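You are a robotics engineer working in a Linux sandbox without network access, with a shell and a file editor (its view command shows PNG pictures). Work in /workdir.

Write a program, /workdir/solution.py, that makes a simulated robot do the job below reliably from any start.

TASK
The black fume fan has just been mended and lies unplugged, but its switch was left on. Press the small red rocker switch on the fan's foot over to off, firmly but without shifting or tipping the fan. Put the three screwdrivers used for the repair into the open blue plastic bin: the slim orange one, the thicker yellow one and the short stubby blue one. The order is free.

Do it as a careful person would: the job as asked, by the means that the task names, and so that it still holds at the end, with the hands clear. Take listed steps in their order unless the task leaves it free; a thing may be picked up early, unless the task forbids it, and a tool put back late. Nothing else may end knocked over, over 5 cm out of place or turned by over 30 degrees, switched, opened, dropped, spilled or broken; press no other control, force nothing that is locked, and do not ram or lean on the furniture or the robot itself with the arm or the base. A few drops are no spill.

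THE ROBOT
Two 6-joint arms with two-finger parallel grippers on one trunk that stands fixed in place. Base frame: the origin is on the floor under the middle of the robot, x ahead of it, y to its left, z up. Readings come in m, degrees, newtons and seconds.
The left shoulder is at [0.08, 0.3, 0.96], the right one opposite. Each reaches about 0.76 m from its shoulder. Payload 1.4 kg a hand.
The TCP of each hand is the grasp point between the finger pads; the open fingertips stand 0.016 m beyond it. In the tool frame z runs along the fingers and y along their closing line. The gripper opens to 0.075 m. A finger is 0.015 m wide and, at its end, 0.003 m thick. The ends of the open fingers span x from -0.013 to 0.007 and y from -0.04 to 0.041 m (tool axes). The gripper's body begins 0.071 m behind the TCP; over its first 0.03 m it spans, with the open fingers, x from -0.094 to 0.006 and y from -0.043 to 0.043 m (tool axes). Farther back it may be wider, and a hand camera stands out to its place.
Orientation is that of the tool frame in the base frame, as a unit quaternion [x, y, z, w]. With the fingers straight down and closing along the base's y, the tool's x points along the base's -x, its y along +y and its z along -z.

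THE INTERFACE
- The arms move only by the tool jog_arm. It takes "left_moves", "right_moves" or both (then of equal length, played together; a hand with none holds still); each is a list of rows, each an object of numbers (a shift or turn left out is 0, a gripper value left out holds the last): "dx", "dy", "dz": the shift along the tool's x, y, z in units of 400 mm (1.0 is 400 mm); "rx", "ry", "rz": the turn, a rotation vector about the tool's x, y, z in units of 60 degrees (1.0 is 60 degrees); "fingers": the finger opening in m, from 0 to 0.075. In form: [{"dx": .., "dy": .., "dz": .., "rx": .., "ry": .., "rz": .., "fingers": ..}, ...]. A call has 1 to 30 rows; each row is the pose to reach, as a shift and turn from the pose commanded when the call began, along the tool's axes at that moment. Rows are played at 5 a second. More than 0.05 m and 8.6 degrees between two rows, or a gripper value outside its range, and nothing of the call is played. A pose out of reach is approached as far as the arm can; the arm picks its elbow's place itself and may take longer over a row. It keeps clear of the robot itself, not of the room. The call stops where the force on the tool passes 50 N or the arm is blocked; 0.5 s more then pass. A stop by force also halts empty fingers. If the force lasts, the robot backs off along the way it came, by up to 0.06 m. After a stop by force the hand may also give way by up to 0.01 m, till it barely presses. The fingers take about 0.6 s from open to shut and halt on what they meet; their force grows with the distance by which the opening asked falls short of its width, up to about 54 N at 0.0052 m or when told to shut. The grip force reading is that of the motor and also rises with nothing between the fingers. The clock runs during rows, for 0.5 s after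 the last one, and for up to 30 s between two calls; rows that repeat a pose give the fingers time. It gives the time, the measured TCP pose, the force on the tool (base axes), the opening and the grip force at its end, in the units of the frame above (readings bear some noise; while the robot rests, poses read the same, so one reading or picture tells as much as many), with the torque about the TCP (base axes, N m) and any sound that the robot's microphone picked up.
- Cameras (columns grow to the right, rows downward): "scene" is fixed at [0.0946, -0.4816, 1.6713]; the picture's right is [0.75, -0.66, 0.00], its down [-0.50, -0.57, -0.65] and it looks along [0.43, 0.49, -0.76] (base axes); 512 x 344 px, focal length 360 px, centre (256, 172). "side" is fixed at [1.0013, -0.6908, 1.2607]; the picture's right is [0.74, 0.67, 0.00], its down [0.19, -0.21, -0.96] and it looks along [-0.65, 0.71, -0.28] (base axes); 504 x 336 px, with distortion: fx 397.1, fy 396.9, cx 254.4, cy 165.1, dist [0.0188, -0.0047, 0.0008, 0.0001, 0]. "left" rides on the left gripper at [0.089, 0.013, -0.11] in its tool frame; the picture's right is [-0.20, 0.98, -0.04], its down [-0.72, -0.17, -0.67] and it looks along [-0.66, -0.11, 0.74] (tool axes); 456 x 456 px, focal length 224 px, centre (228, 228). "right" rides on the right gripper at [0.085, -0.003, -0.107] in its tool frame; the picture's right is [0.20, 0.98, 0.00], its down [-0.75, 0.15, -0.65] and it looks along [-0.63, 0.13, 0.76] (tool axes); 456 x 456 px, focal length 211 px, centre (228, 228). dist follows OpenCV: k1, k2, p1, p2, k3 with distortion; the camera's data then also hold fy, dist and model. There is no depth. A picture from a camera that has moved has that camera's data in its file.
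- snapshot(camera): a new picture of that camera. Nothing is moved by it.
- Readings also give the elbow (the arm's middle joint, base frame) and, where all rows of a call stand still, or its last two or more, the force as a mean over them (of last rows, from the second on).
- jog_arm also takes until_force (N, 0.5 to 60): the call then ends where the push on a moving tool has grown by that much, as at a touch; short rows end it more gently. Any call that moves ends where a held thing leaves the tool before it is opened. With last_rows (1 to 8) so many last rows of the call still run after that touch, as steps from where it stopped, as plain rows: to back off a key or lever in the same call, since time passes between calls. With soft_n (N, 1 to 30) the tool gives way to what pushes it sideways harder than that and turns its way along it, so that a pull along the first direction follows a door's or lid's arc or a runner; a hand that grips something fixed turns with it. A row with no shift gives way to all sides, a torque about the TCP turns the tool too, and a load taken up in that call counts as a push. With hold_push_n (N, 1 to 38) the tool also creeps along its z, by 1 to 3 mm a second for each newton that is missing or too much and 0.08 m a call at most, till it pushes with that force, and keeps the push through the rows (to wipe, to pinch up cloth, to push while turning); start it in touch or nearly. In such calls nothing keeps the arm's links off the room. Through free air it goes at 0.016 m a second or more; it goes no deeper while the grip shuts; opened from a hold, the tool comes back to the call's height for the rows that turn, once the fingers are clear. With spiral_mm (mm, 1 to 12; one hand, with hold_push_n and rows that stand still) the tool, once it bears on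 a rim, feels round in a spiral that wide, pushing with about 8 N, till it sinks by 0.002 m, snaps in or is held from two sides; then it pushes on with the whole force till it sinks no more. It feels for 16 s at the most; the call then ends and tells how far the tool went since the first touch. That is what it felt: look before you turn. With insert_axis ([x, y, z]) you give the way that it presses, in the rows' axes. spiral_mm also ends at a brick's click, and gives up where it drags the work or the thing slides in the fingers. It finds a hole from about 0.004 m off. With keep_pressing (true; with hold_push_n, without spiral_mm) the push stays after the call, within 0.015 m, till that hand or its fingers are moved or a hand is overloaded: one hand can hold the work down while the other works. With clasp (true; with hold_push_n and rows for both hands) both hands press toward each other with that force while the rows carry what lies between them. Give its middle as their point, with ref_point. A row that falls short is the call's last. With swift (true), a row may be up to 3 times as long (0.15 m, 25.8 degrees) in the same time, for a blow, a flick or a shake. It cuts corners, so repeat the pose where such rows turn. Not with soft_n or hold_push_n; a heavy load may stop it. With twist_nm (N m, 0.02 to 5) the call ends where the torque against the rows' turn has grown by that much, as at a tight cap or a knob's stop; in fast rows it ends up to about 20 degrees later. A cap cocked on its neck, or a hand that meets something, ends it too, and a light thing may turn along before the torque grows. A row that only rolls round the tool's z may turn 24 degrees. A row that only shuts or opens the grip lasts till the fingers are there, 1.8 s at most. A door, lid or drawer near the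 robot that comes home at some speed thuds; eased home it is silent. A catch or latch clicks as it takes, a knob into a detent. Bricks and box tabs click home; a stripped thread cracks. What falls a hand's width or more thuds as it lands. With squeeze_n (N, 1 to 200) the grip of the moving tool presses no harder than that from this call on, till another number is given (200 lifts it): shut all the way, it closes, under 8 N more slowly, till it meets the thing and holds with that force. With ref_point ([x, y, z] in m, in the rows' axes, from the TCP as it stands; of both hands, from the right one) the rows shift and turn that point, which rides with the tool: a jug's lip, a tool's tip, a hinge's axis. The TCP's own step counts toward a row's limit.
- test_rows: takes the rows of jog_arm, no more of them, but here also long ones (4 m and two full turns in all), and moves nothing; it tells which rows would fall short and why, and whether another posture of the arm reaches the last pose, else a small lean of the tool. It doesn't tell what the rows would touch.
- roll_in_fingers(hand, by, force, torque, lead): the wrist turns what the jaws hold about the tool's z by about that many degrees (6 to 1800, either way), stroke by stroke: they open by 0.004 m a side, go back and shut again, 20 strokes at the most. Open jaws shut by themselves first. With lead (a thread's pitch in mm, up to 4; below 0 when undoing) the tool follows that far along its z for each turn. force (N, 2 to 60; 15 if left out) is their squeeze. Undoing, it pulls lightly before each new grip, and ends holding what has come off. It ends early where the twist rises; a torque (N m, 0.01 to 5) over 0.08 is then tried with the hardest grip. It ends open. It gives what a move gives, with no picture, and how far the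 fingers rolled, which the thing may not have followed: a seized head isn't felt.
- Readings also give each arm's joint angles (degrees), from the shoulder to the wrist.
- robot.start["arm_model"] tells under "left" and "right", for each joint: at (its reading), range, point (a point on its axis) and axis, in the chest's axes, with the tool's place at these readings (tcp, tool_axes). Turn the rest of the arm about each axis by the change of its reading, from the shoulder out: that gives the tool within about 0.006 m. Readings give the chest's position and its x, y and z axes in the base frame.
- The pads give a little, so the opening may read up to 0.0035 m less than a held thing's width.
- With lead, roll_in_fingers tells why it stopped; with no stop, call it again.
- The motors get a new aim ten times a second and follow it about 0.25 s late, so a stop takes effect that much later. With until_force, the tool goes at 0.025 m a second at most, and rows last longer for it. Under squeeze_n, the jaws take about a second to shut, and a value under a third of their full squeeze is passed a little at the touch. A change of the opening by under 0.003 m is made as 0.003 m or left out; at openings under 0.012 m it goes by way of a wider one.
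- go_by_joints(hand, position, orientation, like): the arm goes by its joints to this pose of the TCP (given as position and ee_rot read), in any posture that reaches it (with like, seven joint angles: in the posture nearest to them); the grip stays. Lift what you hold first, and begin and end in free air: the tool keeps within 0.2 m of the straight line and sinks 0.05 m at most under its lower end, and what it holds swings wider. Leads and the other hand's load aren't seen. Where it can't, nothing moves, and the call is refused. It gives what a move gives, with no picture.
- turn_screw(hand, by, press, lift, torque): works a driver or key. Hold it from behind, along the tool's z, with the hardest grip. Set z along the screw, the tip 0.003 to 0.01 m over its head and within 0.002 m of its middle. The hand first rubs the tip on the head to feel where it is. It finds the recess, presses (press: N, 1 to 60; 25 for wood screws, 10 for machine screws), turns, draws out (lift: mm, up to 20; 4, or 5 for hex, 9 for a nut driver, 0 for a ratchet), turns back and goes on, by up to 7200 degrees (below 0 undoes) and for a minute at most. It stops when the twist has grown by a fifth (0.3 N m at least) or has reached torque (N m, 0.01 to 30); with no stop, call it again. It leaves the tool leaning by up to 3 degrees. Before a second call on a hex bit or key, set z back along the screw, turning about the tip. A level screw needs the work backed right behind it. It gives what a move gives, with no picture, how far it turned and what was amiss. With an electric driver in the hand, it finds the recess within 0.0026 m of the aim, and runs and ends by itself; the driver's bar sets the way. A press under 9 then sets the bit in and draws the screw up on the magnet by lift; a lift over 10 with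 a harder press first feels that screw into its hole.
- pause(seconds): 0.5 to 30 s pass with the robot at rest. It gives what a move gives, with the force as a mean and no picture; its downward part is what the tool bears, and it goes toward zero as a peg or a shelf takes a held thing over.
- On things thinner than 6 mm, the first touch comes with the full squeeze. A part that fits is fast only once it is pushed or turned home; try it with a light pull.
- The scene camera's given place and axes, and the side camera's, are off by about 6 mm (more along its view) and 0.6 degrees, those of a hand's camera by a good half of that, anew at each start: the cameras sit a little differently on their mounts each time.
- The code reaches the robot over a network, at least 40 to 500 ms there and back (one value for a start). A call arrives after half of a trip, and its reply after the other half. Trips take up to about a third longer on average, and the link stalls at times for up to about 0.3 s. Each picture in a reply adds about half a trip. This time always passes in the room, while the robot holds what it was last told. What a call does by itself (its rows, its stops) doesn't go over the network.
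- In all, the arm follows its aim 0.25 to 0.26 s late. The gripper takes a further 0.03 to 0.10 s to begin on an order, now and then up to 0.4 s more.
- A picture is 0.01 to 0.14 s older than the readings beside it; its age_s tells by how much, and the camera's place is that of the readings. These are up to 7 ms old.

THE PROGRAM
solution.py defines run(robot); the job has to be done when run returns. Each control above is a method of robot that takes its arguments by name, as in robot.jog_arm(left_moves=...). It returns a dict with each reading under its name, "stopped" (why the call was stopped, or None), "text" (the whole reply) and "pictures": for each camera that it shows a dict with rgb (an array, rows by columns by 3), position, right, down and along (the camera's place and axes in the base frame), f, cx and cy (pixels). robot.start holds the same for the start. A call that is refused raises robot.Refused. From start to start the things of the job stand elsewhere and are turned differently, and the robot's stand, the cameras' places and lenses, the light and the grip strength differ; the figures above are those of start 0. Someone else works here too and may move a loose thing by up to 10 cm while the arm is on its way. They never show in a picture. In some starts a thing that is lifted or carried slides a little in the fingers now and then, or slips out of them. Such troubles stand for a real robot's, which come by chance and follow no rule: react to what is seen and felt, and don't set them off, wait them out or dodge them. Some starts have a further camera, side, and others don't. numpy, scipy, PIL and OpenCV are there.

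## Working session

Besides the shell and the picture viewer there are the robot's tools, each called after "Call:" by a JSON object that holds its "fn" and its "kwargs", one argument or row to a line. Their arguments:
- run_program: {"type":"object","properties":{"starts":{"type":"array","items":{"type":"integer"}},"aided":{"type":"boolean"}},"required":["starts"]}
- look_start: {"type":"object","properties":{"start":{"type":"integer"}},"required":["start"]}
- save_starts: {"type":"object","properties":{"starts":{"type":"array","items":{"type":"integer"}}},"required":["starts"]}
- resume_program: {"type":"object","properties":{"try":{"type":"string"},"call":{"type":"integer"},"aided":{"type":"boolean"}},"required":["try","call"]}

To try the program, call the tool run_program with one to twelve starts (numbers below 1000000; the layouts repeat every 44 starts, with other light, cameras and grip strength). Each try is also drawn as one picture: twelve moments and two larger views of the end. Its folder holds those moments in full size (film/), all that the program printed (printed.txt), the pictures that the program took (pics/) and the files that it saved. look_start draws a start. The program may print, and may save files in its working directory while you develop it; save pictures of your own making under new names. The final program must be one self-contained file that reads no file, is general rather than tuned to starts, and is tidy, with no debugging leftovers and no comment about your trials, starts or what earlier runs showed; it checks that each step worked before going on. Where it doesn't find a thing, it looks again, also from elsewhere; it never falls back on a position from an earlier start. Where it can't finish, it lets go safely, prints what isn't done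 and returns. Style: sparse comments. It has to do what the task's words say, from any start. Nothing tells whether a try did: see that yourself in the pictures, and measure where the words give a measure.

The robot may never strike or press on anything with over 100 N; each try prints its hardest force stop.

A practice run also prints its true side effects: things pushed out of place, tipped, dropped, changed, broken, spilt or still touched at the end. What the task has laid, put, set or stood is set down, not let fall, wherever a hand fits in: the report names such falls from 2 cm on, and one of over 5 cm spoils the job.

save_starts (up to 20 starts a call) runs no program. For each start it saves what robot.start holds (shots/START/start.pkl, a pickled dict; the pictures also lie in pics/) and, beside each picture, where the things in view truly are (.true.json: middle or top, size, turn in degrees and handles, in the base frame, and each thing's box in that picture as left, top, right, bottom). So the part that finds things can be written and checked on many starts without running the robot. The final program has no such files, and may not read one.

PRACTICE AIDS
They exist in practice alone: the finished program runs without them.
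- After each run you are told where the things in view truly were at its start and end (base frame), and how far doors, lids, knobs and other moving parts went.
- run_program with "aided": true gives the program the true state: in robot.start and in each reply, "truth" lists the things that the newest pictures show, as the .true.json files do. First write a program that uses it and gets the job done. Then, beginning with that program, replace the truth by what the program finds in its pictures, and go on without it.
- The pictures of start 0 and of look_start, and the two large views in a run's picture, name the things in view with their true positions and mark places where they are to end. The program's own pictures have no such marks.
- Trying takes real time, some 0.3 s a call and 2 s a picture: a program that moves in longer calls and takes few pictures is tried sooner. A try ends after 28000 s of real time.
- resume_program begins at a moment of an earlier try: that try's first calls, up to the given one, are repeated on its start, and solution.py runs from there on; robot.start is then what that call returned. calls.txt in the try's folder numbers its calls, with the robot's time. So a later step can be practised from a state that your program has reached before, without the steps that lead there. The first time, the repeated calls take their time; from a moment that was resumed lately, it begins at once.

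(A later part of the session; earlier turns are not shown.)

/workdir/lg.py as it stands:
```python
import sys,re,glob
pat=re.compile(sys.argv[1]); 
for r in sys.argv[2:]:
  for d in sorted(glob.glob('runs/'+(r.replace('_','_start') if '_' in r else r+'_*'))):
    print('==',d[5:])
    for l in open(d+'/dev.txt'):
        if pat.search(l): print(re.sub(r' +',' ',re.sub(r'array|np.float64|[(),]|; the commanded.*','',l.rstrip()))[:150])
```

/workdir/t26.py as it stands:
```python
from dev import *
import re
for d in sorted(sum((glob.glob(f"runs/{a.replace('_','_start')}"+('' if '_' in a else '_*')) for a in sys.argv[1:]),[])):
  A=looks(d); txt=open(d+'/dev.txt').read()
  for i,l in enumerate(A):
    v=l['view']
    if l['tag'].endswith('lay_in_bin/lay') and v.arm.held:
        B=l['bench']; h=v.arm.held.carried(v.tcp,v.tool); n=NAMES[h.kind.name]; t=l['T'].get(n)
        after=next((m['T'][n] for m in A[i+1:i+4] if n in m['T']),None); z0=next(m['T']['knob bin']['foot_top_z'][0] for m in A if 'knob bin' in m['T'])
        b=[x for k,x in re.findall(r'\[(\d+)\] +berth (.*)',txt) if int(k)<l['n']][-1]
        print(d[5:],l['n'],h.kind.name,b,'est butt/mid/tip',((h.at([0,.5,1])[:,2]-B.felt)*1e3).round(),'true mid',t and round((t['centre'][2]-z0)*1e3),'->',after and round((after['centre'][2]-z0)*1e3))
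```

Call:
{"fn": "run_program", "kwargs": {
  "starts": [76,79,80,81,50,57,62,63,70,73],
  "aided": true
}}

```text
start 76: the program ran to its end; ended at 675 s after 315 calls; force stops 0; side effects: none; picture: runs/028_start76/film.png
truly, at the start (base frame, m): fume fan middle [0.594, 0.179, 0.865], turned -94.0 degrees; flat screwdriver middle [0.706, 0.01, 0.799], turned 84.0 degrees; knob bin middle [0.508, -0.362, 0.845], turned 29.0 degrees; stubby screwdriver middle [0.451, 0.063, 0.807], turned -100.0 degrees; cross-head screwdriver middle [0.64, -0.127, 0.805], turned -4.0 degrees; barrel knob middle [0.476, -0.368, 0.801], turned -49.0 degrees; dome knob middle [0.498, -0.348, 0.804], turned -2.0 degrees; skirted knob middle [0.491, -0.398, 0.801], turned 170.0 degrees; fan rotor middle [0.594, 0.179, 0.872], turned to 0.0 degrees (shut 0.0, open 360.0); skirted knob middle [0.53, -0.332, 0.801], turned 45.0 degrees; barrel knob middle [0.519, -0.38, 0.801], turned -143.0 degrees; dome knob middle [0.505, -0.43, 0.804], turned 29.0 degrees; dome knob middle [0.549, -0.372, 0.804], turned -96.0 degrees; fume fan cord middle [0.653, 0.244, 0.837]; fume fan plug middle [0.659, 0.288, 0.811], turned -94.0 degrees; skirted knob middle [0.542, -0.417, 0.801], turned 76.0 degrees
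truly, at the end (base frame, m): fume fan switch middle [0.555, 0.139, 0.817], turned to -12.0 degrees (shut -12.0, open 12.0); fume fan middle [0.593, 0.181, 0.865], turned -96.0 degrees; flat screwdriver middle [0.498, -0.375, 0.802], turned 119.0 degrees; knob bin middle [0.508, -0.362, 0.845], turned 29.0 degrees; stubby screwdriver middle [0.514, -0.323, 0.81], turned -60.0 degrees; cross-head screwdriver middle [0.545, -0.351, 0.819], turned -51.0 degrees; barrel knob middle [0.475, -0.37, 0.801], turned -48.0 degrees; skirted knob middle [0.486, -0.401, 0.801], turned 166.0 degrees; dome knob middle [0.498, -0.348, 0.804], turned -2.0 degrees; dome knob middle [0.505, -0.43, 0.804], turned 29.0 degrees; barrel knob middle [0.523, -0.377, 0.801], turned -143.0 degrees; skirted knob middle [0.531, -0.331, 0.801], turned 45.0 degrees; dome knob middle [0.549, -0.372, 0.804], turned -96.0 degrees; skirted knob middle [0.545, -0.413, 0.801], turned 75.0 degrees; barrel knob middle [0.571, -0.406, 0.801], turned 122.0 degrees; fan rotor middle [0.593, 0.181, 0.872], turned to 0.1 degrees (shut 0.0, open 360.0)
truly, parts that move: fan rotor turns from 0 (shut) to 360 (open) degrees: 0 at the start, 0 to 0.1 on the way, 0.1 at the end; fume fan switch turns from -12 (shut) to 12 (open) degrees: 12 at the start, -12 to 12 on the way, -12 at the end; range dial turns from 0 (shut) to 240 (open) degrees: 0 at the start, 0 to 0 on the way, 0 at the end

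start 79: the program ran to its end; ended at 476 s after 235 calls; force stops 0; side effects: none; picture: runs/028_start79/film.png
truly, at the start (base frame, m): fume fan switch middle [0.56, 0.113, 0.879], turned to 12.0 degrees (shut -12.0, open 12.0); fume fan middle [0.563, 0.174, 0.927], turned -58.0 degrees; flat screwdriver middle [0.64, -0.002, 0.86], turned 7.0 degrees; knob bin middle [0.543, -0.387, 0.914], turned 138.0 degrees; stubby screwdriver middle [0.472, -0.05, 0.871], turned 120.0 degrees; cross-head screwdriver middle [0.634, -0.09, 0.867], turned 7.0 degrees; fume fan plug middle [0.573, 0.339, 0.874], turned -83.0 degrees; fume fan cord middle [0.578, 0.287, 0.899]; skirted knob middle [0.507, -0.377, 0.864], turned 154.0 degrees; fan rotor middle [0.562, 0.174, 0.934], turned to -0.0 degrees (shut 0.0, open 360.0); dome knob middle [0.54, -0.343, 0.866], turned 13.0 degrees; barrel knob middle [0.569, -0.311, 0.864], turned -128.0 degrees; roll of copper tape middle [0.72, 0.203, 0.877], turned -30.0 degrees; bass neck middle [0.628, 0.675, 0.874], turned -83.0 degrees; spare pickup middle [0.807, 0.336, 0.863], turned -105.0 degrees; neck screw middle [0.801, 0.508, 0.856], turned 41.0 degrees
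truly, at the end (base frame, m): fume fan switch middle [0.56, 0.113, 0.879], turned to -12.0 degrees (shut -12.0, open 12.0); fume fan middle [0.563, 0.174, 0.927], turned -58.0 degrees; flat screwdriver middle [0.558, -0.388, 0.875], turned -140.0 degrees; knob bin middle [0.543, -0.387, 0.914], turned 138.0 degrees; cross-head screwdriver middle [0.535, -0.37, 0.871], turned 50.0 degrees; skirted knob middle [0.507, -0.367, 0.864], turned 157.0 degrees; dome knob middle [0.54, -0.343, 0.866], turned 13.0 degrees; fume fan plug middle [0.573, 0.339, 0.874], turned -83.0 degrees; fume fan cord middle [0.578, 0.288, 0.899]; barrel knob middle [0.563, -0.296, 0.864], turned -98.0 degrees; fan rotor middle [0.562, 0.174, 0.934], turned to -0.0 degrees (shut 0.0, open 360.0)
truly, parts that move: fume fan switch turns from -12 (shut) to 12 (open) degrees: 12 at the start, -12 to 12 on the way, -12 at the end; fan rotor turns from 0 (shut) to 360 (open) degrees: -0 at the start, -0 to -0 on the way, -0 at the end; range dial turns from 0 (shut) to 240 (open) degrees: 0 at the start, 0 to 0 on the way, 0 at the end; zero knob turns from -120 (shut) to 120 (open) degrees: 0 at the start, 0 to 0 on the way, 0 at the end

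start 80: the program ran to its end; ended at 541 s after 238 calls; force stops 0; side effects: none; picture: runs/028_start80/film.png
truly, at the start (base frame, m): fume fan switch middle [0.602, 0.15, 0.805], turned to 12.0 degrees (shut -12.0, open 12.0); fume fan middle [0.613, 0.211, 0.853], turned -67.0 degrees; flat screwdriver middle [0.624, -0.002, 0.787], turned -142.0 degrees; knob bin middle [0.596, -0.395, 0.835], turned -155.0 degrees; stubby screwdriver middle [0.509, -0.017, 0.794], turned 115.0 degrees; cross-head screwdriver middle [0.696, -0.098, 0.794], turned 5.0 degrees; barrel knob middle [0.535, -0.342, 0.79], turned -61.0 degrees; skirted knob middle [0.564, -0.333, 0.79], turned -108.0 degrees; dome knob middle [0.552, -0.381, 0.792], turned 80.0 degrees; barrel knob middle [0.586, -0.375, 0.79], turned 33.0 degrees; dome knob middle [0.605, -0.321, 0.792], turned -155.0 degrees; skirted knob middle [0.57, -0.425, 0.79], turned -139.0 degrees; fan rotor middle [0.613, 0.211, 0.859], turned to 0.0 degrees (shut 0.0, open 360.0); dome knob middle [0.606, -0.411, 0.792], turned 174.0 degrees; fume fan plug middle [0.636, 0.363, 0.795], turned -94.0 degrees; fume fan cord middle [0.672, 0.282, 0.829]
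truly, at the end (base frame, m): fume fan switch middle [0.602, 0.15, 0.805], turned to -12.0 degrees (shut -12.0, open 12.0); fume fan middle [0.613, 0.211, 0.853], turned -67.0 degrees; flat screwdriver middle [0.606, -0.384, 0.807], turned 129.0 degrees; knob bin middle [0.596, -0.395, 0.835], turned -155.0 degrees; stubby screwdriver middle [0.6, -0.436, 0.798], turned 109.0 degrees; cross-head screwdriver middle [0.611, -0.382, 0.793], turned -70.0 degrees; barrel knob middle [0.535, -0.342, 0.79], turned -61.0 degrees; dome knob middle [0.552, -0.381, 0.792], turned 80.0 degrees; skirted knob middle [0.564, -0.333, 0.79], turned -108.0 degrees; skirted knob middle [0.57, -0.425, 0.79], turned -139.0 degrees; fan rotor middle [0.613, 0.211, 0.859], turned to 0.0 degrees (shut 0.0, open 360.0); barrel knob middle [0.583, -0.376, 0.79], turned 33.0 degrees
truly, parts that move: fume fan switch turns from -12 (shut) to 12 (open) degrees: 12 at the start, -12 to 12 on the way, -12 at the end; fan rotor turns from 0 (shut) to 360 (open) degrees: 0 at the start, 0 to 0 on the way, 0 at the end; range dial turns from 0 (shut) to 240 (open) degrees: 0 at the start, 0 to 0 on the way, 0 at the end

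start 81: the program ran to its end; ended at 528 s after 240 calls; force stops 1, the hardest at 50 N; side effects: none; picture: runs/028_start81/film.png
truly, at the start (base frame, m): fume fan switch middle [0.597, 0.127, 0.841], turned to 12.0 degrees (shut -12.0, open 12.0); fume fan middle [0.617, 0.183, 0.89], turned -73.0 degrees; flat screwdriver middle [0.696, 0.023, 0.821], turned -28.0 degrees; knob bin middle [0.577, -0.375, 0.873], turned 165.0 degrees; stubby screwdriver middle [0.541, 0.045, 0.829], turned 94.0 degrees; cross-head screwdriver middle [0.657, -0.101, 0.828], turned -2.0 degrees; dome knob middle [0.553, -0.338, 0.828], turned 40.0 degrees; skirted knob middle [0.539, -0.382, 0.824], turned -179.0 degrees; barrel knob middle [0.564, -0.298, 0.824], turned -101.0 degrees; barrel knob middle [0.582, -0.354, 0.824], turned -7.0 degrees; skirted knob middle [0.591, -0.309, 0.824], turned -148.0 degrees; dome knob middle [0.575, -0.392, 0.828], turned 134.0 degrees; fan rotor middle [0.617, 0.183, 0.897], turned to -0.0 degrees (shut 0.0, open 360.0); fume fan plug middle [0.658, 0.295, 0.835], turned -92.0 degrees; fume fan cord middle [0.666, 0.243, 0.858]; red test lead middle [0.793, -0.197, 0.857]
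truly, at the end (base frame, m): fume fan switch middle [0.601, 0.128, 0.841], turned to -12.0 degrees (shut -12.0, open 12.0); fume fan middle [0.619, 0.184, 0.89], turned -71.0 degrees; flat screwdriver middle [0.598, -0.372, 0.859], turned -111.0 degrees; knob bin middle [0.577, -0.375, 0.873], turned 165.0 degrees; stubby screwdriver middle [0.601, -0.426, 0.836], turned 68.0 degrees; cross-head screwdriver middle [0.607, -0.383, 0.84], turned -97.0 degrees; skirted knob middle [0.539, -0.382, 0.824], turned -179.0 degrees; dome knob middle [0.553, -0.338, 0.828], turned 40.0 degrees; barrel knob middle [0.564, -0.298, 0.824], turned -101.0 degrees; dome knob middle [0.575, -0.392, 0.828], turned 134.0 degrees; skirted knob middle [0.591, -0.309, 0.824], turned -148.0 degrees; fan rotor middle [0.619, 0.184, 0.897], turned to -0.1 degrees (shut 0.0, open 360.0)
truly, parts that move: fume fan switch turns from -12 (shut) to 12 (open) degrees: 12 at the start, -12 to 12 on the way, -12 at the end; fan rotor turns from 0 (shut) to 360 (open) degrees: -0 at the start, -0.1 to -0 on the way, -0.1 at the end; range dial turns from 0 (shut) to 240 (open) degrees: 0 at the start, 0 to 0 on the way, 0 at the end

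start 50: the program ran to its end; ended at 430 s after 178 calls; force stops 0; side effects: none; picture: runs/028_start50/film.png
truly, at the start (base frame, m): fume fan switch middle [0.58, 0.063, 0.782], turned to 12.0 degrees (shut -12.0, open 12.0); fume fan middle [0.621, 0.11, 0.833], turned -95.0 degrees; flat screwdriver middle [0.455, -0.143, 0.762], turned -130.0 degrees; knob bin middle [0.483, -0.391, 0.81], turned -152.0 degrees; stubby screwdriver middle [0.46, 0.004, 0.769], turned 165.0 degrees; cross-head screwdriver middle [0.621, -0.183, 0.769], turned -5.0 degrees; barrel knob middle [0.42, -0.339, 0.764], turned -58.0 degrees; skirted knob middle [0.447, -0.33, 0.765], turned -105.0 degrees; dome knob middle [0.44, -0.379, 0.768], turned 83.0 degrees; dome knob middle [0.485, -0.317, 0.768], turned -152.0 degrees; barrel knob middle [0.471, -0.371, 0.764], turned 36.0 degrees; skirted knob middle [0.501, -0.353, 0.765], turned -11.0 degrees; skirted knob middle [0.461, -0.422, 0.765], turned -136.0 degrees; dome knob middle [0.493, -0.407, 0.768], turned 177.0 degrees; barrel knob middle [0.516, -0.385, 0.764], turned 130.0 degrees; fume fan plug middle [0.646, 0.245, 0.773], turned -97.0 degrees
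truly, at the end (base frame, m): fume fan switch middle [0.581, 0.063, 0.782], turned to -12.0 degrees (shut -12.0, open 12.0); fume fan middle [0.621, 0.11, 0.833], turned -95.0 degrees; flat screwdriver middle [0.49, -0.381, 0.765], turned -62.0 degrees; knob bin middle [0.483, -0.391, 0.81], turned -152.0 degrees; stubby screwdriver middle [0.481, -0.438, 0.772], turned 118.0 degrees; cross-head screwdriver middle [0.507, -0.377, 0.772], turned 119.0 degrees; barrel knob middle [0.419, -0.34, 0.764], turned -58.0 degrees; dome knob middle [0.439, -0.379, 0.768], turned 83.0 degrees; skirted knob middle [0.442, -0.333, 0.765], turned -106.0 degrees; barrel knob middle [0.462, -0.382, 0.764], turned 26.0 degrees; skirted knob middle [0.461, -0.422, 0.765], turned -136.0 degrees; dome knob middle [0.485, -0.317, 0.768], turned -152.0 degrees; dome knob middle [0.492, -0.408, 0.768], turned 177.0 degrees; skirted knob middle [0.504, -0.351, 0.765], turned -12.0 degrees; barrel knob middle [0.526, -0.365, 0.764], turned 125.0 degrees
truly, parts that move: fume fan switch turns from -12 (shut) to 12 (open) degrees: 12 at the start, -12 to 12 on the way, -12 at the end; fan rotor turns from 0 (shut) to 360 (open) degrees: 0 at the start, 0 to 0 on the way, 0 at the end; range dial turns from 0 (shut) to 240 (open) degrees: 0 at the start, 0 to 0 on the way, 0 at the end; zero knob turns from -120 (shut) to 120 (open) degrees: -0 at the start, -0 to -0 on the way, -0 at the end

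start 57: the program ran to its end; ended at 355 s after 170 calls; force stops 0; side effects: none; picture: runs/028_start57/film.png
truly, at the start (base frame, m): fume fan switch middle [0.607, 0.051, 0.858], turned to 12.0 degrees (shut -12.0, open 12.0); fume fan middle [0.648, 0.096, 0.908], turned -96.0 degrees; flat screwdriver middle [0.518, -0.06, 0.838], turned 167.0 degrees; knob bin middle [0.498, -0.376, 0.891], turned -24.0 degrees; stubby screwdriver middle [0.504, 0.017, 0.846], turned -132.0 degrees; cross-head screwdriver middle [0.638, -0.197, 0.845], turned -6.0 degrees; skirted knob middle [0.457, -0.385, 0.841], turned 117.0 degrees; barrel knob middle [0.472, -0.354, 0.841], turned -102.0 degrees; dome knob middle [0.439, -0.418, 0.843], turned -24.0 degrees; dome knob middle [0.503, -0.359, 0.843], turned -55.0 degrees; barrel knob middle [0.49, -0.397, 0.841], turned 164.0 degrees; skirted knob middle [0.474, -0.44, 0.841], turned 23.0 degrees; fume fan plug middle [0.679, 0.219, 0.852], turned -96.0 degrees; fume fan cord middle [0.687, 0.168, 0.878]; fan rotor middle [0.648, 0.096, 0.915], turned to -0.0 degrees (shut 0.0, open 360.0); black test lead middle [0.743, -0.279, 0.858]
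truly, at the end (base frame, m): fume fan switch middle [0.608, 0.051, 0.858], turned to -11.9 degrees (shut -12.0, open 12.0); fume fan middle [0.648, 0.096, 0.908], turned -96.0 degrees; flat screwdriver middle [0.51, -0.379, 0.862], turned 70.0 degrees; knob bin middle [0.498, -0.376, 0.891], turned -24.0 degrees; stubby screwdriver middle [0.523, -0.353, 0.85], turned -118.0 degrees; cross-head screwdriver middle [0.479, -0.369, 0.849], turned 70.0 degrees; dome knob middle [0.437, -0.418, 0.843], turned -24.0 degrees; skirted knob middle [0.443, -0.373, 0.841], turned 132.0 degrees; barrel knob middle [0.471, -0.352, 0.841], turned -103.0 degrees; dome knob middle [0.503, -0.359, 0.843], turned -54.0 degrees
truly, parts that move: fume fan switch turns from -12 (shut) to 12 (open) degrees: 12 at the start, -12 to 12 on the way, -11.9 at the end; fan rotor turns from 0 (shut) to 360 (open) degrees: -0 at the start, -0 to -0 on the way, 0 at the end; range dial turns from 0 (shut) to 240 (open) degrees: 0 at the start, 0 to 0 on the way, 0 at the end; zero knob turns from -120 (shut) to 120 (open) degrees: -0 at the start, -0 to -0 on the way, -0 at the end

start 62: the program ran to its end; ended at 567 s after 254 calls; force stops 0; side effects: none; picture: runs/028_start62/film.png
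truly, at the start (base frame, m): fume fan middle [0.562, 0.202, 0.825], turned -94.0 degrees; flat screwdriver middle [0.705, 0.051, 0.761], turned -9.0 degrees; knob bin middle [0.503, -0.375, 0.808], turned 77.0 degrees; stubby screwdriver middle [0.558, 0.081, 0.77], turned 163.0 degrees; cross-head screwdriver middle [0.615, -0.123, 0.764], turned -3.0 degrees; skirted knob middle [0.494, -0.337, 0.764], turned 93.0 degrees; dome knob middle [0.485, -0.373, 0.766], turned 46.0 degrees; barrel knob middle [0.486, -0.405, 0.763], turned -1.0 degrees; dome knob middle [0.541, -0.35, 0.766], turned -48.0 degrees; barrel knob middle [0.526, -0.379, 0.763], turned -95.0 degrees; fan rotor middle [0.562, 0.202, 0.832], turned to -0.0 degrees (shut 0.0, open 360.0); skirted knob middle [0.521, -0.415, 0.764], turned -142.0 degrees; barrel knob middle [0.584, -0.36, 0.763], turned 171.0 degrees; skirted knob middle [0.573, -0.387, 0.764], turned 124.0 degrees; dome knob middle [0.558, -0.426, 0.766], turned 77.0 degrees; fume fan plug middle [0.627, 0.305, 0.775], turned -93.0 degrees
truly, at the end (base frame, m): fume fan switch middle [0.527, 0.155, 0.779], turned to -12.0 degrees (shut -12.0, open 12.0); fume fan middle [0.562, 0.202, 0.825], turned -94.0 degrees; flat screwdriver middle [0.495, -0.395, 0.764], turned -8.0 degrees; knob bin middle [0.503, -0.375, 0.808], turned 77.0 degrees; stubby screwdriver middle [0.534, -0.376, 0.777], turned 160.0 degrees; cross-head screwdriver middle [0.501, -0.353, 0.77], turned -16.0 degrees; dome knob middle [0.482, -0.373, 0.766], turned 49.0 degrees; barrel knob middle [0.486, -0.421, 0.763], turned 2.0 degrees; skirted knob middle [0.5, -0.329, 0.764], turned 91.0 degrees; skirted knob middle [0.521, -0.415, 0.764],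 turned -142.0 degrees; barrel knob middle [0.526, -0.379, 0.763], turned -95.0 degrees; dome knob middle [0.541, -0.35, 0.766], turned -48.0 degrees; dome knob middle [0.558, -0.426, 0.766], turned 77.0 degrees
truly, parts that move: fan rotor turns from 0 (shut) to 360 (open) degrees: -0 at the start, -0 to -0 on the way, -0 at the end; fume fan switch turns from -12 (shut) to 12 (open) degrees: 12 at the start, -12 to 12 on the way, -12 at the end; range dial turns from 0 (shut) to 240 (open) degrees: 0 at the start, 0 to 0 on the way, 0 at the end

start 63: the program ran to its end; ended at 482 s after 236 calls; force stops 0; side effects: none; picture: runs/028_start63/film.png
truly, at the start (base frame, m): fume fan switch middle [0.571, 0.101, 0.798], turned to 12.0 degrees (shut -12.0, open 12.0); fume fan middle [0.606, 0.15, 0.845], turned -93.0 degrees; flat screwdriver middle [0.648, -0.004, 0.78], turned -16.0 degrees; knob bin middle [0.499, -0.363, 0.829], turned 78.0 degrees; stubby screwdriver middle [0.482, 0.082, 0.788], turned 128.0 degrees; cross-head screwdriver middle [0.62, -0.154, 0.783], turned -3.0 degrees; dome knob middle [0.481, -0.361, 0.786], turned 47.0 degrees; skirted knob middle [0.49, -0.325, 0.783], turned 94.0 degrees; fume fan plug middle [0.624, 0.25, 0.795], turned -94.0 degrees; barrel knob middle [0.52, -0.367, 0.783], turned -94.0 degrees; dome knob middle [0.535, -0.336, 0.786], turned -47.0 degrees; fan rotor middle [0.606, 0.15, 0.851], turned to 0.0 degrees (shut 0.0, open 360.0); fume fan cord middle [0.643, 0.214, 0.829]; skirted knob middle [0.566, -0.373, 0.783], turned 125.0 degrees; barrel knob middle [0.576, -0.345, 0.783], turned 172.0 degrees; spare pickup middle [0.806, 0.219, 0.782], turned -135.0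 degrees
truly, at the end (base frame, m): fume fan switch middle [0.571, 0.101, 0.798], turned to -12.0 degrees (shut -12.0, open 12.0); fume fan middle [0.606, 0.15, 0.845], turned -93.0 degrees; flat screwdriver middle [0.508, -0.384, 0.796], turned 176.0 degrees; knob bin middle [0.499, -0.363, 0.829], turned 78.0 degrees; stubby screwdriver middle [0.46, -0.377, 0.791], turned -14.0 degrees; cross-head screwdriver middle [0.507, -0.345, 0.79], turned -12.0 degrees; barrel knob middle [0.48, -0.401, 0.783], turned 0.0 degrees; skirted knob middle [0.497, -0.308, 0.783], turned 91.0 degrees; barrel knob middle [0.52, -0.367, 0.783], turned -94.0 degrees; skirted knob middle [0.516, -0.402, 0.783], turned -141.0 degrees; dome knob middle [0.535, -0.336, 0.786], turned -47.0 degrees; dome knob middle [0.551, -0.413, 0.786], turned 78.0 degrees; skirted knob middle [0.565, -0.368, 0.783], turned 125.0 degrees; barrel knob middle [0.577, -0.342, 0.783], turned 173.0 degrees
truly, parts that move: fume fan switch turns from -12 (shut) to 12 (open) degrees: 12 at the start, -12 to 12 on the way, -12 at the end; fan rotor turns from 0 (shut) to 360 (open) degrees: 0 at the start, 0 to 0 on the way, 0 at the end; range dial turns from 0 (shut) to 240 (open) degrees: 0 at the start, 0 to 0 on the way, 0 at the end

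start 70: the program ran to its end; ended at 471 s after 231 calls; force stops 0; side effects: none; picture: runs/028_start70/film.png
truly, at the start (base frame, m): fume fan switch middle [0.593, 0.065, 0.777], turned to 12.0 degrees (shut -12.0, open 12.0); fume fan middle [0.63, 0.11, 0.822], turned -95.0 degrees; flat screwdriver middle [0.66, -0.095, 0.76], turned -23.0 degrees; knob bin middle [0.452, -0.408, 0.806], turned -71.0 degrees; stubby screwdriver middle [0.504, 0.068, 0.768], turned 127.0 degrees; cross-head screwdriver middle [0.627, -0.19, 0.766], turned -5.0 degrees; skirted knob middle [0.419, -0.385, 0.762], turned 70.0 degrees; dome knob middle [0.384, -0.394, 0.765], turned -71.0 degrees; barrel knob middle [0.451, -0.376, 0.762], turned -149.0 degrees; barrel knob middle [0.432, -0.416, 0.762], turned 117.0 degrees; dome knob middle [0.468, -0.401, 0.765], turned -102.0 degrees; skirted knob middle [0.391, -0.433, 0.762], turned -24.0 degrees; dome knob middle [0.435, -0.447, 0.765], turned 164.0 degrees; skirted knob middle [0.478, -0.435, 0.762], turned -55.0 degrees; barrel knob middle [0.396, -0.46, 0.762], turned 23.0 degrees; fume fan plug middle [0.66, 0.229, 0.773], turned -96.0 degrees
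truly, at the end (base frame, m): fume fan middle [0.63, 0.11, 0.822], turned -95.0 degrees; flat screwdriver middle [0.438, -0.389, 0.777], turned 22.0 degrees; knob bin middle [0.449, -0.409, 0.806], turned -71.0 degrees; stubby screwdriver middle [0.478, -0.371, 0.772], turned -164.0 degrees; cross-head screwdriver middle [0.446, -0.43, 0.77], turned -171.0 degrees; dome knob middle [0.376, -0.386, 0.765], turned -68.0 degrees; skirted knob middle [0.389, -0.431, 0.762], turned -22.0 degrees; skirted knob middle [0.416, -0.386, 0.762], turned 70.0 degrees; barrel knob middle [0.396, -0.468, 0.762], turned 27.0 degrees; barrel knob middle [0.429, -0.417, 0.762], turned 117.0 degrees; barrel knob middle [0.445, -0.368, 0.762], turned -152.0 degrees; dome knob middle [0.432, -0.448, 0.765], turned 164.0 degrees; dome knob middle [0.459, -0.39, 0.765], turned -102.0 degrees; skirted knob middle [0.478, -0.451, 0.762], turned -57.0 degrees
truly, parts that move: fume fan switch turns from -12 (shut) to 12 (open) degrees: 12 at the start, -12 to 12 on the way, -12 at the end; fan rotor turns from 0 (shut) to 360 (open) degrees: -0 at the start, -0 to -0 on the way, -0 at the end; range dial turns from 0 (shut) to 240 (open) degrees: 0 at the start, 0 to 0 on the way, 0 at the end

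start 73: the program ran to its end; ended at 549 s after 249 calls; force stops 0; side effects: none; picture: runs/028_start73/film.png
truly, at the start (base frame, m): fume fan switch middle [0.475, 0.286, 0.878], turned to 12.0 degrees (shut -12.0, open 12.0); fume fan middle [0.492, 0.345, 0.93], turned -69.0 degrees; flat screwdriver middle [0.594, 0.116, 0.858], turned -11.0 degrees; knob bin middle [0.537, -0.255, 0.91], turned 144.0 degrees; stubby screwdriver middle [0.435, 0.164, 0.869], turned -8.0 degrees; cross-head screwdriver middle [0.61, 0.037, 0.865], turned 2.0 degrees; fan rotor middle [0.492, 0.345, 0.936], turned to 0.0 degrees (shut 0.0, open 360.0); skirted knob middle [0.502, -0.248, 0.862], turned 160.0 degrees; dome knob middle [0.529, -0.27, 0.864], turned 113.0 degrees; fume fan cord middle [0.502, 0.433, 0.876]; dome knob middle [0.529, -0.214, 0.864], turned 19.0 degrees; barrel knob middle [0.549, -0.237, 0.862], turned -28.0 degrees; barrel knob middle [0.554, -0.181, 0.862], turned -122.0 degrees; skirted knob middle [0.573, -0.2, 0.862], turned -169.0 degrees; fume fan plug middle [0.585, 0.448, 0.871], turned -90.0 degrees; roll of copper tape middle [0.636, 0.288, 0.878], turned -69.0 degrees
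truly, at the end (base frame, m): fume fan switch middle [0.476, 0.286, 0.878], turned to -12.0 degrees (shut -12.0, open 12.0); fume fan middle [0.492, 0.345, 0.93], turned -69.0 degrees; flat screwdriver middle [0.522, -0.234, 0.868], turned 32.0 degrees; knob bin middle [0.537, -0.255, 0.91], turned 144.0 degrees; stubby screwdriver middle [0.534, -0.295, 0.872], turned 50.0 degrees; cross-head screwdriver middle [0.548, -0.264, 0.879], turned -128.0 degrees; fume fan cord middle [0.502, 0.433, 0.876]; skirted knob middle [0.491, -0.236, 0.862], turned 168.0 degrees; dome knob middle [0.529, -0.27, 0.864], turned 113.0 degrees; dome knob middle [0.529, -0.214, 0.864], turned 19.0 degrees; barrel knob middle [0.543, -0.236, 0.862], turned -29.0 degrees; fume fan plug middle [0.585, 0.448, 0.871], turned -90.0 degrees; barrel knob middle [0.554, -0.181, 0.862], turned -122.0 degrees; roll of copper tape middle [0.636, 0.288, 0.878], turned -69.0 degrees
truly, parts that move: fume fan switch turns from -12 (shut) to 12 (open) degrees: 12 at the start, -12 to 12 on the way, -12 at the end; fan rotor turns from 0 (shut) to 360 (open) degrees: 0 at the start, -0.1 to 0 on the way, -0.1 at the end; range dial turns from 0 (shut) to 240 (open) degrees: 0 at the start, 0 to 0 on the way, 0 at the end
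```

```bash
cd /workdir && python lg.py 'FAIL|stopped|SLID|MOVED|reach' 028 | cut -c1-130 | tr '\n' ' ' | sed 's/== /\n/g'; echo; OMP_NUM_THREADS=1 python t26.py 028 | awk '{d=$(NF-2)-$NF; if (d>22) print}'
```

```text
028_start50 
028_start57 
028_start62 [59] !! stopped stopped in row 9 left hand: the held thing left the tool [59] FAILED the stubby screwdriver slipped out of the fingers [91] !! stopped stopped in row 6 right hand: the held thing left the tool [91] FAILED the stubby screwdriver slipped out of the fingers 
028_start63 [188] !! stopped stopped in row 9 right hand: the held thing left the tool [188] FAILED the orange screwdriver slipped out of the fingers 
028_start70 [122] !! stopped stopped in row 7 right hand: the held thing left the tool [122] FAILED the yellow screwdriver slipped out of the fingers 
028_start73 
028_start76 [109] !! stopped stopped in row 8 right hand: the held thing left the tool [109] FAILED the stubby screwdriver slipped out of the fingers 
028_start79 [47] FAILED the stubby screwdriver is not where it was [121] !! stopped stopped in row 9 right hand: the held thing left the tool [121] FAILED the yellow screwdriver slipped out of the fingers 
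028_start80 [55] FAILED the stubby screwdriver is not where it was 
028_start81 [34] !! stopped stopped in row 4 left hand: the force on the tool passed its limit at 50 N the readings are from after the stop 
028_start50 169 orange 7.5 0.2 -0.1 (168, -6, 9) 8 est butt/mid/tip [26. 35. 43.] true mid 34 -> 10
028_start79 162 yellow 13.3 -0.4 0.3 (0, 12, 7) 4 est butt/mid/tip [57. 40. 23.] true mid 43 -> 18
```

```bash
cd /workdir && ls && ls src && python lg.py 'rocker|tip |push|click|touch' 028_76 028_81
```

```text
ba.py
ba2.py
build.py
cache
common.py
dev.py
dev_tail.py
e.py
ed.py
exp1.py
exp2.py
exp_head.py
final_026.py
kin.py
lg.py
lk.py
mont.py
o1.txt
o2.txt
pics
runs
shots
solution.py
src
src_v1
start0
t1.py
t10.py
t11.py
t12.py
t13.py
t14.py
t15.py
t16.py
t17.py
t18.py
t19.py
t2.py
t20.py
t21.py
t22.py
t23.py
t24.py
t25.py
t26.py
t27.py
t28.py
t29.py
t3.py
t30.py
t31.py
t4.py
t5.py
t6.py
t7.py
t8.py
t9.py
tab.py
unused.py
v
a_geometry.py
b_views.py
c_calibrate.py
d_world.py
e_find.py
f_plan.py
g_robot.py
h_job.py
== 028_start76
[22] rocker 11 [16.4 9.1 3. ] 0 12.0 [0.594 0.179 0.865]
[29] touch 0.002 [ 0.5 -0.7 5.8] [-1.2 -0.2 4.7]
[30] tip [ 0.5 -0.7 3.8] miss [ 2.9 -3.1 0. ] h 34.8 11.7 [0.594 0.179 0.865]
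[35] touch 0.002 [ 0.1 -0.5 1.7] [-0.8 -0.2 2.6]
[36] touch 0.007 [ 2.6 -1.2 7.4] [-1.5 0.4 2.9]
[37] tip [ 2.6 -1.2 0.4] miss [ 3.1 -2. 0. ] h 35.2 11.9 [0.594 0.179 0.865]
[40] touch 0.002 [-0.3 -0.3 1.3] [-0.7 -0.6 2.4]
[41] touch 0.007 [-0.1 -0.1 6. ] [-5.8 2.1 3.6]
[42] tip [-0.1 -0.1 -1. ] miss [-0.7 0.1 0. ] h 34.2 11.9 [0.594 0.179 0.865]
[43] push 3 [-0.3 -0.3 -0.2] [-2.5 1.5 2.3] 11.9 [0.594 0.179 0.865]
[44] push 4.5 [-0.3 -0.6 -0.5] [ 0.6 -1.5 4.2] 11.7 [0.594 0.179 0.865]
[45] push 6 [-0.5 -0.8 -0.9] [-1.7 -0.1 6. ] 11.7 [0.594 0.179 0.865]
[46] push 8 [-0.6 -0.6 -1.4] [-4. 0.5 6.2] 11.7 [0.594 0.179 0.865]
[47] push 11 [-1. -0.8 -2.2] [-5.7 0.9 10.3] 11.5 [0.594 0.179 0.865]
[48] push 14 [-1.2 -0.9 -2.6] [-4.5 0.5 13.3] 11.2 [0.594 0.179 0.865]
[49] push 17 [-1.4 -0.8 -3.3] [-5.5 0.3 15.5] 11.0 [0.594 0.179 0.865]
[50] push 20 [-1.7 -0.9 -4. ] [-6.2 0.2 18.1] 11.0 [0.594 0.179 0.865]
[51] !! heard click
[51] push 24 [ 4. -1.6 -9.3] [-4.1 -0.2 17. ] -12.0 [0.594 0.179 0.865]
[55] rocker -12 [16.4 9. 3. ] 1 -12.0 [0.593 0.179 0.865]
[72] touch 0.002 [ 1.2 -0. 4. ] [ 2. -0.7 3.8]
[73] touch 0.007 [ 1.1 -0.2 8.8] [0.1 0.5 5.2]
[77] touch 0.002 [1.3 0.3 2.3] [ 0.7 -0.1 3.2]
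[78] touch 0.007 [ 1.2 -0.1 7.2] [ 1.7 -0.1 5.1]
[102] touch 0.002 [-1.9 -0.3 -1.6] [-4.3 -4.3 1. ]
[103] touch 0.007 [-1.2 -0.1 3.1] [-5.3 -3.9 2.5]
[104] touch 0.012 [-1.1 -0. 8.1] [3.7 5.9 5.6]
[131] touch 0.002 [-0.7 0.8 -0.5] [-2.4 -2.1 1.4]
[132] touch 0.007 [0.1 1.4 3.1] [0.5 1.4 2.6]
[133] touch 0.012 [0.1 1.5 7.8] [-4.3 -3.1 3.3]
[158] touch 0.002 [-0.6 0. -0.3] [-0.4 1. 1.7]
[159] touch 0.007 [-0.6 0.2 2.2] [2.6 3. 4.8]
[160] touch 0.012 [-0.5 0.1 6.9] [2. 2.8 6.3]
[207] touch 0.002 [-2. -0.6 -4. ] [-0.5 0.4 1.6]
[208] touch 0.007 [1.8 1. 1. ] [ 0. -0.1 3. ]
[209] touch 0.012 [2. 0.9 5.5] [8.3 3.8 6.5]
[256] touch 0.002 [ 0.4 0.2 -3.4] [4.1 0.7 2.8]
[257] touch 0.007 [-0.5 -0.1 1.4] [3.6 0.2 2.3]
[258] touch 0.012 [-0.5 -0.3 6.1] [-4. -1.9 3.1]
[287] touch 0.002 [ 0.6 -0.2 -1.3] [ 0.9 -0.4 1.8]
[288] touch 0.007 [ 0.1 -0.2 0.2] [ 1.4 -0.4 3.3]
[289] touch 0.012 [ 0.3 -0.2 4.9] [4.6 0.8 4.9]
== 028_start81
[22] rocker 13 [16.1 8.9 2.9] 0 12.0 [0.617 0.183 0.89]
[27] touch 0.002 [ 0. -0.1 2.7] [ 1.2 -1. 2.2]
[28] touch 0.007 [0.4 0.2 7.4] [ 0.4 -1.6 2.9]
[29] tip [0.4 0.2 0.4] miss [ 0.7 -0.9 0. ] h 31.4 11.4 [0.617 0.183 0.89]
[30] push 3 [-0.2 0.2 -0.5] [-3.2 0.1 1.2] 11.7 [0.617 0.183 0.89]
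[31] push 4.5 [-0. 0.4 -1.1] [ 0.2 -1.4 3.8] 11.0 [0.617 0.183 0.89]
[32] push 6 [-0.2 0.3 -1.7] [-2.4 -0.4 6.1] 11.3 [0.617 0.183 0.89]
[33] push 8 [-0.2 0.2 -2.6] [-2.4 -0.5 7.3] 10.9 [0.617 0.183 0.89]
[34] !! heard click
[37] rocker -13 [16.2 8.9 2.9] 1 -12.0 [0.619 0.184 0.89]
[53] touch 0.002 [-0.5 0.4 0.6] [-4. 1.6 1. ]
[54] touch 0.007 [-0.5 -0.4 3.8] [ 2.8 -0.6 3.1]
[55] touch 0.012 [-0.8 -0.5 8.6] [ 9.2 -2.2 4.5]
[81] touch 0.002 [ 1.7 -2. 1.2] [0.5 0. 2.6]
[82] touch 0.007 [ 1.2 -1.1 6.2] [5.7 2.2 6.4]
[123] touch 0.002 [ 1. -0.4 2.4] [-1.8 -0.5 1.8]
[124] touch 0.007 [ 1.2 -0.5 7.1] [1.3 1.2 4.4]
[148] touch 0.002 [ 1.5 -1.8 2. ] [0.9 0.6 1.3]
[149] touch 0.007 [ 0.9 -0.9 6.6] [-0.8 -0.8 3.4]
[188] touch 0.002 [-1.1 -1.4 -0.1] [ 1.9 -1.3 2.7]
[189] touch 0.007 [-1.2 -1.3 5. ] [ 2.1 -1.3 3.1]
[214] touch 0.002 [ 1.8 -0.9 4.7] [-0.1 -0.2 3.5]
```

```bash
cd /workdir && wc -l src/*.py && grep -n "def " src/*.py | head -150
```

```text
  206 src/a_geometry.py
  122 src/b_views.py
   97 src/c_calibrate.py
  158 src/d_world.py
  306 src/e_find.py
  287 src/f_plan.py
  161 src/g_robot.py
  406 src/h_job.py
 1743 total
src/a_geometry.py:30:def norm(v):
src/a_geometry.py:34:def unit(v):
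src/a_geometry.py:39:def wrap(angle):
src/a_geometry.py:43:def level(angle):
src/a_geometry.py:48:def bearing(v):
src/a_geometry.py:52:def ramp(value, zero, one):
src/a_geometry.py:56:def short(value, wanted, scale):
src/a_geometry.py:61:def vector(*parts):
src/a_geometry.py:65:def grid(*axes):
src/a_geometry.py:69:def wire(corners, spacing=0.017):
src/a_geometry.py:76:def turn(axis, angle):
src/a_geometry.py:87:def tool_frame(heading, pitch=0.0, lean=0.0):
src/a_geometry.py:92:def carried(p, R, points):
src/a_geometry.py:105:    def frame(self):
src/a_geometry.py:108:    def point(self, shares):
src/a_geometry.py:111:    def corners(self):
src/a_geometry.py:114:    def grown(self, margin):
src/a_geometry.py:117:    def local(self, points):
src/a_geometry.py:120:    def distance(self, points):
src/a_geometry.py:129:    def __init__(self, model, chest):
src/a_geometry.py:144:    def with_errors(self, errors):
src/a_geometry.py:149:    def chain(self, q):
src/a_geometry.py:154:        def link(length, slope):
src/a_geometry.py:163:    def pose(self, q):
src/a_geometry.py:166:    def solve(self, p, R):
src/a_geometry.py:184:    def solve_leaning(self, p, R):
src/a_geometry.py:193:def search(cost, ranges, count=600, rounds=8, seed=None):
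src/b_views.py:5:def hand_parts(opening):
src/b_views.py:21:    def __init__(self, picture):
src/b_views.py:35:    def project(self, points):
src/b_views.py:39:    def rays(self, pixels):
src/b_views.py:43:    def at_height(self, pixels, z):
src/b_views.py:47:    def sample(self, image, points):
src/b_views.py:54:    def shows(self, points):
src/b_views.py:59:    def outline(self, parts, grow=0):
src/b_views.py:66:    def hide(self, spheres):
src/b_views.py:73:    def without(self, parts):
src/b_views.py:79:    def ride(self, arm, joints, opening):
src/b_views.py:86:    def classify(self, height):
src/b_views.py:108:def disc(radius):
src/b_views.py:112:def blobs(mask, least=1):
src/b_views.py:119:def signed_distance(mask):
src/c_calibrate.py:5:def centre_camera(arm, views):
src/c_calibrate.py:16:    def misfit(shift):
src/c_calibrate.py:23:def match_features(views):
src/c_calibrate.py:44:def epipolar(baseline, a, b):
src/c_calibrate.py:56:def calibrate(arms, views):
src/c_calibrate.py:64:    def poses(x):
src/c_calibrate.py:93:def bench_height(points):
src/d_world.py:19:    def radius(self):
src/d_world.py:22:    def width(self, share):
src/d_world.py:40:    def lying(cls, kind, handle, yaw, length):
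src/d_world.py:43:    def at(self, shares):
src/d_world.py:47:    def handle(self):
src/d_world.py:50:    def spheres(self):
src/d_world.py:56:    def carried(self, p, R):
src/d_world.py:60:    def relative(self, p, R):
src/d_world.py:63:    def between_fingers(self):
src/d_world.py:70:def sphere_gap(a, b):
src/d_world.py:79:def joined(sets):
src/d_world.py:84:def fan_parts(fan):
src/d_world.py:105:    def wall_gaps(self, points):
src/d_world.py:111:    def bin_inside(self, points):
src/d_world.py:114:    def bin_sight(self, eye, points):
src/d_world.py:119:    def pit_distance(self, points):
src/d_world.py:121:        def edge(*gaps):
src/d_world.py:129:    def solids(self):
src/d_world.py:132:    def room(self, spheres, in_bin=False):
src/d_world.py:139:    def others(self, kind, near):
src/d_world.py:145:    def content(self):
src/d_world.py:151:    def note(self, driver):
src/e_find.py:10:def plane(z):
src/e_find.py:14:def agreement(views, colour, points):
src/e_find.py:20:def peaks(score, count, apart):
src/e_find.py:25:def covering(view, evidence):
src/e_find.py:30:    def area(boxes):
src/e_find.py:44:def fit_box(views, evidence, seed, shift, yaws, sizes, parts=lambda box: [box]):
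src/e_find.py:50:    def box(dx, dy, yaw, *size):
src/e_find.py:53:    def total(areas, *x):
src/e_find.py:62:def blue_hull(view, near):
src/e_find.py:73:def front_marks(views, box):
src/e_find.py:85:def find_bin(views, height):
src/e_find.py:99:def refit_bin(views, box, shift):
src/e_find.py:105:def find_fan(views, height):
src/e_find.py:119:def red_patch(view, guess, within):
src/e_find.py:129:def find_switch(views, guess, within):
src/e_find.py:139:def fit_rocker(view, fan, guess, size=None):
src/e_find.py:148:    def misfit(x):
src/e_find.py:166:def handle_match(views, driver, surround=1):
src/e_find.py:173:    def stretched(v, factor):  # along the axis, so that the handle's slices become spheres
src/e_find.py:195:def shaft_match(view, driver):
src/e_find.py:206:def fit_driver(views, guess, shift, swing, lift=0, trusted=False):
src/e_find.py:210:    def driver(dx, dy, dz, swung, length):
src/e_find.py:213:    def cost(dx, dy, dz, swung, length):
src/e_find.py:223:def sits_as_gripped(view, held):
src/e_find.py:228:def driver_candidates(views, bench, kind):
src/e_find.py:248:def likeness(views, driver):
src/e_find.py:260:def on_map(image, points):
src/e_find.py:265:def map_bench(views, bench):
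src/e_find.py:279:def bin_plane(box, margin, z):
src/e_find.py:285:def colour_in_bin(views, box, kind):
src/e_find.py:293:def find_knobs(views, bench):
src/f_plan.py:13:def finger_spheres(p, R, opening):
src/f_plan.py:18:def body_spheres(arm, q):
src/f_plan.py:28:def load_spheres(arm, q, opening):
src/f_plan.py:34:def arm_room(bench, arm, q, opening, lying=None, in_bin=False):
src/f_plan.py:42:def reach_cost(slack):
src/f_plan.py:46:def room_cost(room):
src/f_plan.py:50:def jaw_width(kind):
src/f_plan.py:64:    def pose(self, bench, driver):
src/f_plan.py:71:    def hover(self, bench, driver, distance=HOVER):
src/f_plan.py:75:    def cost(self, bench, driver):
src/f_plan.py:88:def laying_pose(held, middle, yaw, dip, roll):
src/f_plan.py:95:def lowered(held, p, R, floor, heap=None):
src/f_plan.py:106:def release_width(kind):
src/f_plan.py:123:    def pose(self, bench, held):
src/f_plan.py:132:    def cost(self, bench, held):
src/f_plan.py:164:    def pose(self, bench, held):
src/f_plan.py:167:    def cost(self, bench, held, next_grasp):
src/f_plan.py:183:def plan_berth(bench, arm, held, seed=None):
src/f_plan.py:188:def plan_spot(bench, arm, held, next_grasp):
src/f_plan.py:194:def plan_grasp(bench, arm, driver):
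src/f_plan.py:200:def adjust_grasp(bench, grasp, driver):
src/f_plan.py:205:    def cost(*x):
src/f_plan.py:212:def plan_stowing(bench, arm, driver, in_place=True):
src/f_plan.py:214:    def cost(*x):
src/f_plan.py:229:def pressing_pose(point, R):
src/f_plan.py:233:def plan_press(bench, arm):
src/f_plan.py:235:    def frame(heading, pitch, lean):
src/f_plan.py:238:    def cost(heading, pitch, lean):
src/f_plan.py:250:def plan_look(bench, arm, side):
src/f_plan.py:255:    def posture(dx, dy, z, heading, pitch, lean):
src/f_plan.py:259:    def cost(*x):
src/f_plan.py:274:def plan_way(bench, arm, goal, opening):
src/g_robot.py:13:    def __init__(self, name, start):
src/g_robot.py:22:    def read(self, reply):
src/g_robot.py:28:    def camera_pose(self, joints):
src/g_robot.py:32:    def fingertip(self, joints):
src/g_robot.py:36:    def posture(self, x, y, z, heading, pitch, lean=0):
src/g_robot.py:41:    def line(self, p, R):
src/g_robot.py:52:    def lag(self):
src/g_robot.py:58:    def __init__(self, api):
src/g_robot.py:66:    def look(self, camera):
src/g_robot.py:79:    def send(self, aims, fingers=None, **options):
src/g_robot.py:106:    def move(self, ways, fingers=None, step=0.03):
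src/g_robot.py:131:    def slide(self, arm, p, R, fingers=None, step=0.015):
src/g_robot.py:134:    def settle(self, arm, within=0.0025):
src/g_robot.py:141:    def lower(self, arm, p, R):
src/g_robot.py:153:    def push(self, arm, force):
src/g_robot.py:160:    def grip(self, arm, opening, squeeze=FULL_SQUEEZE):
```

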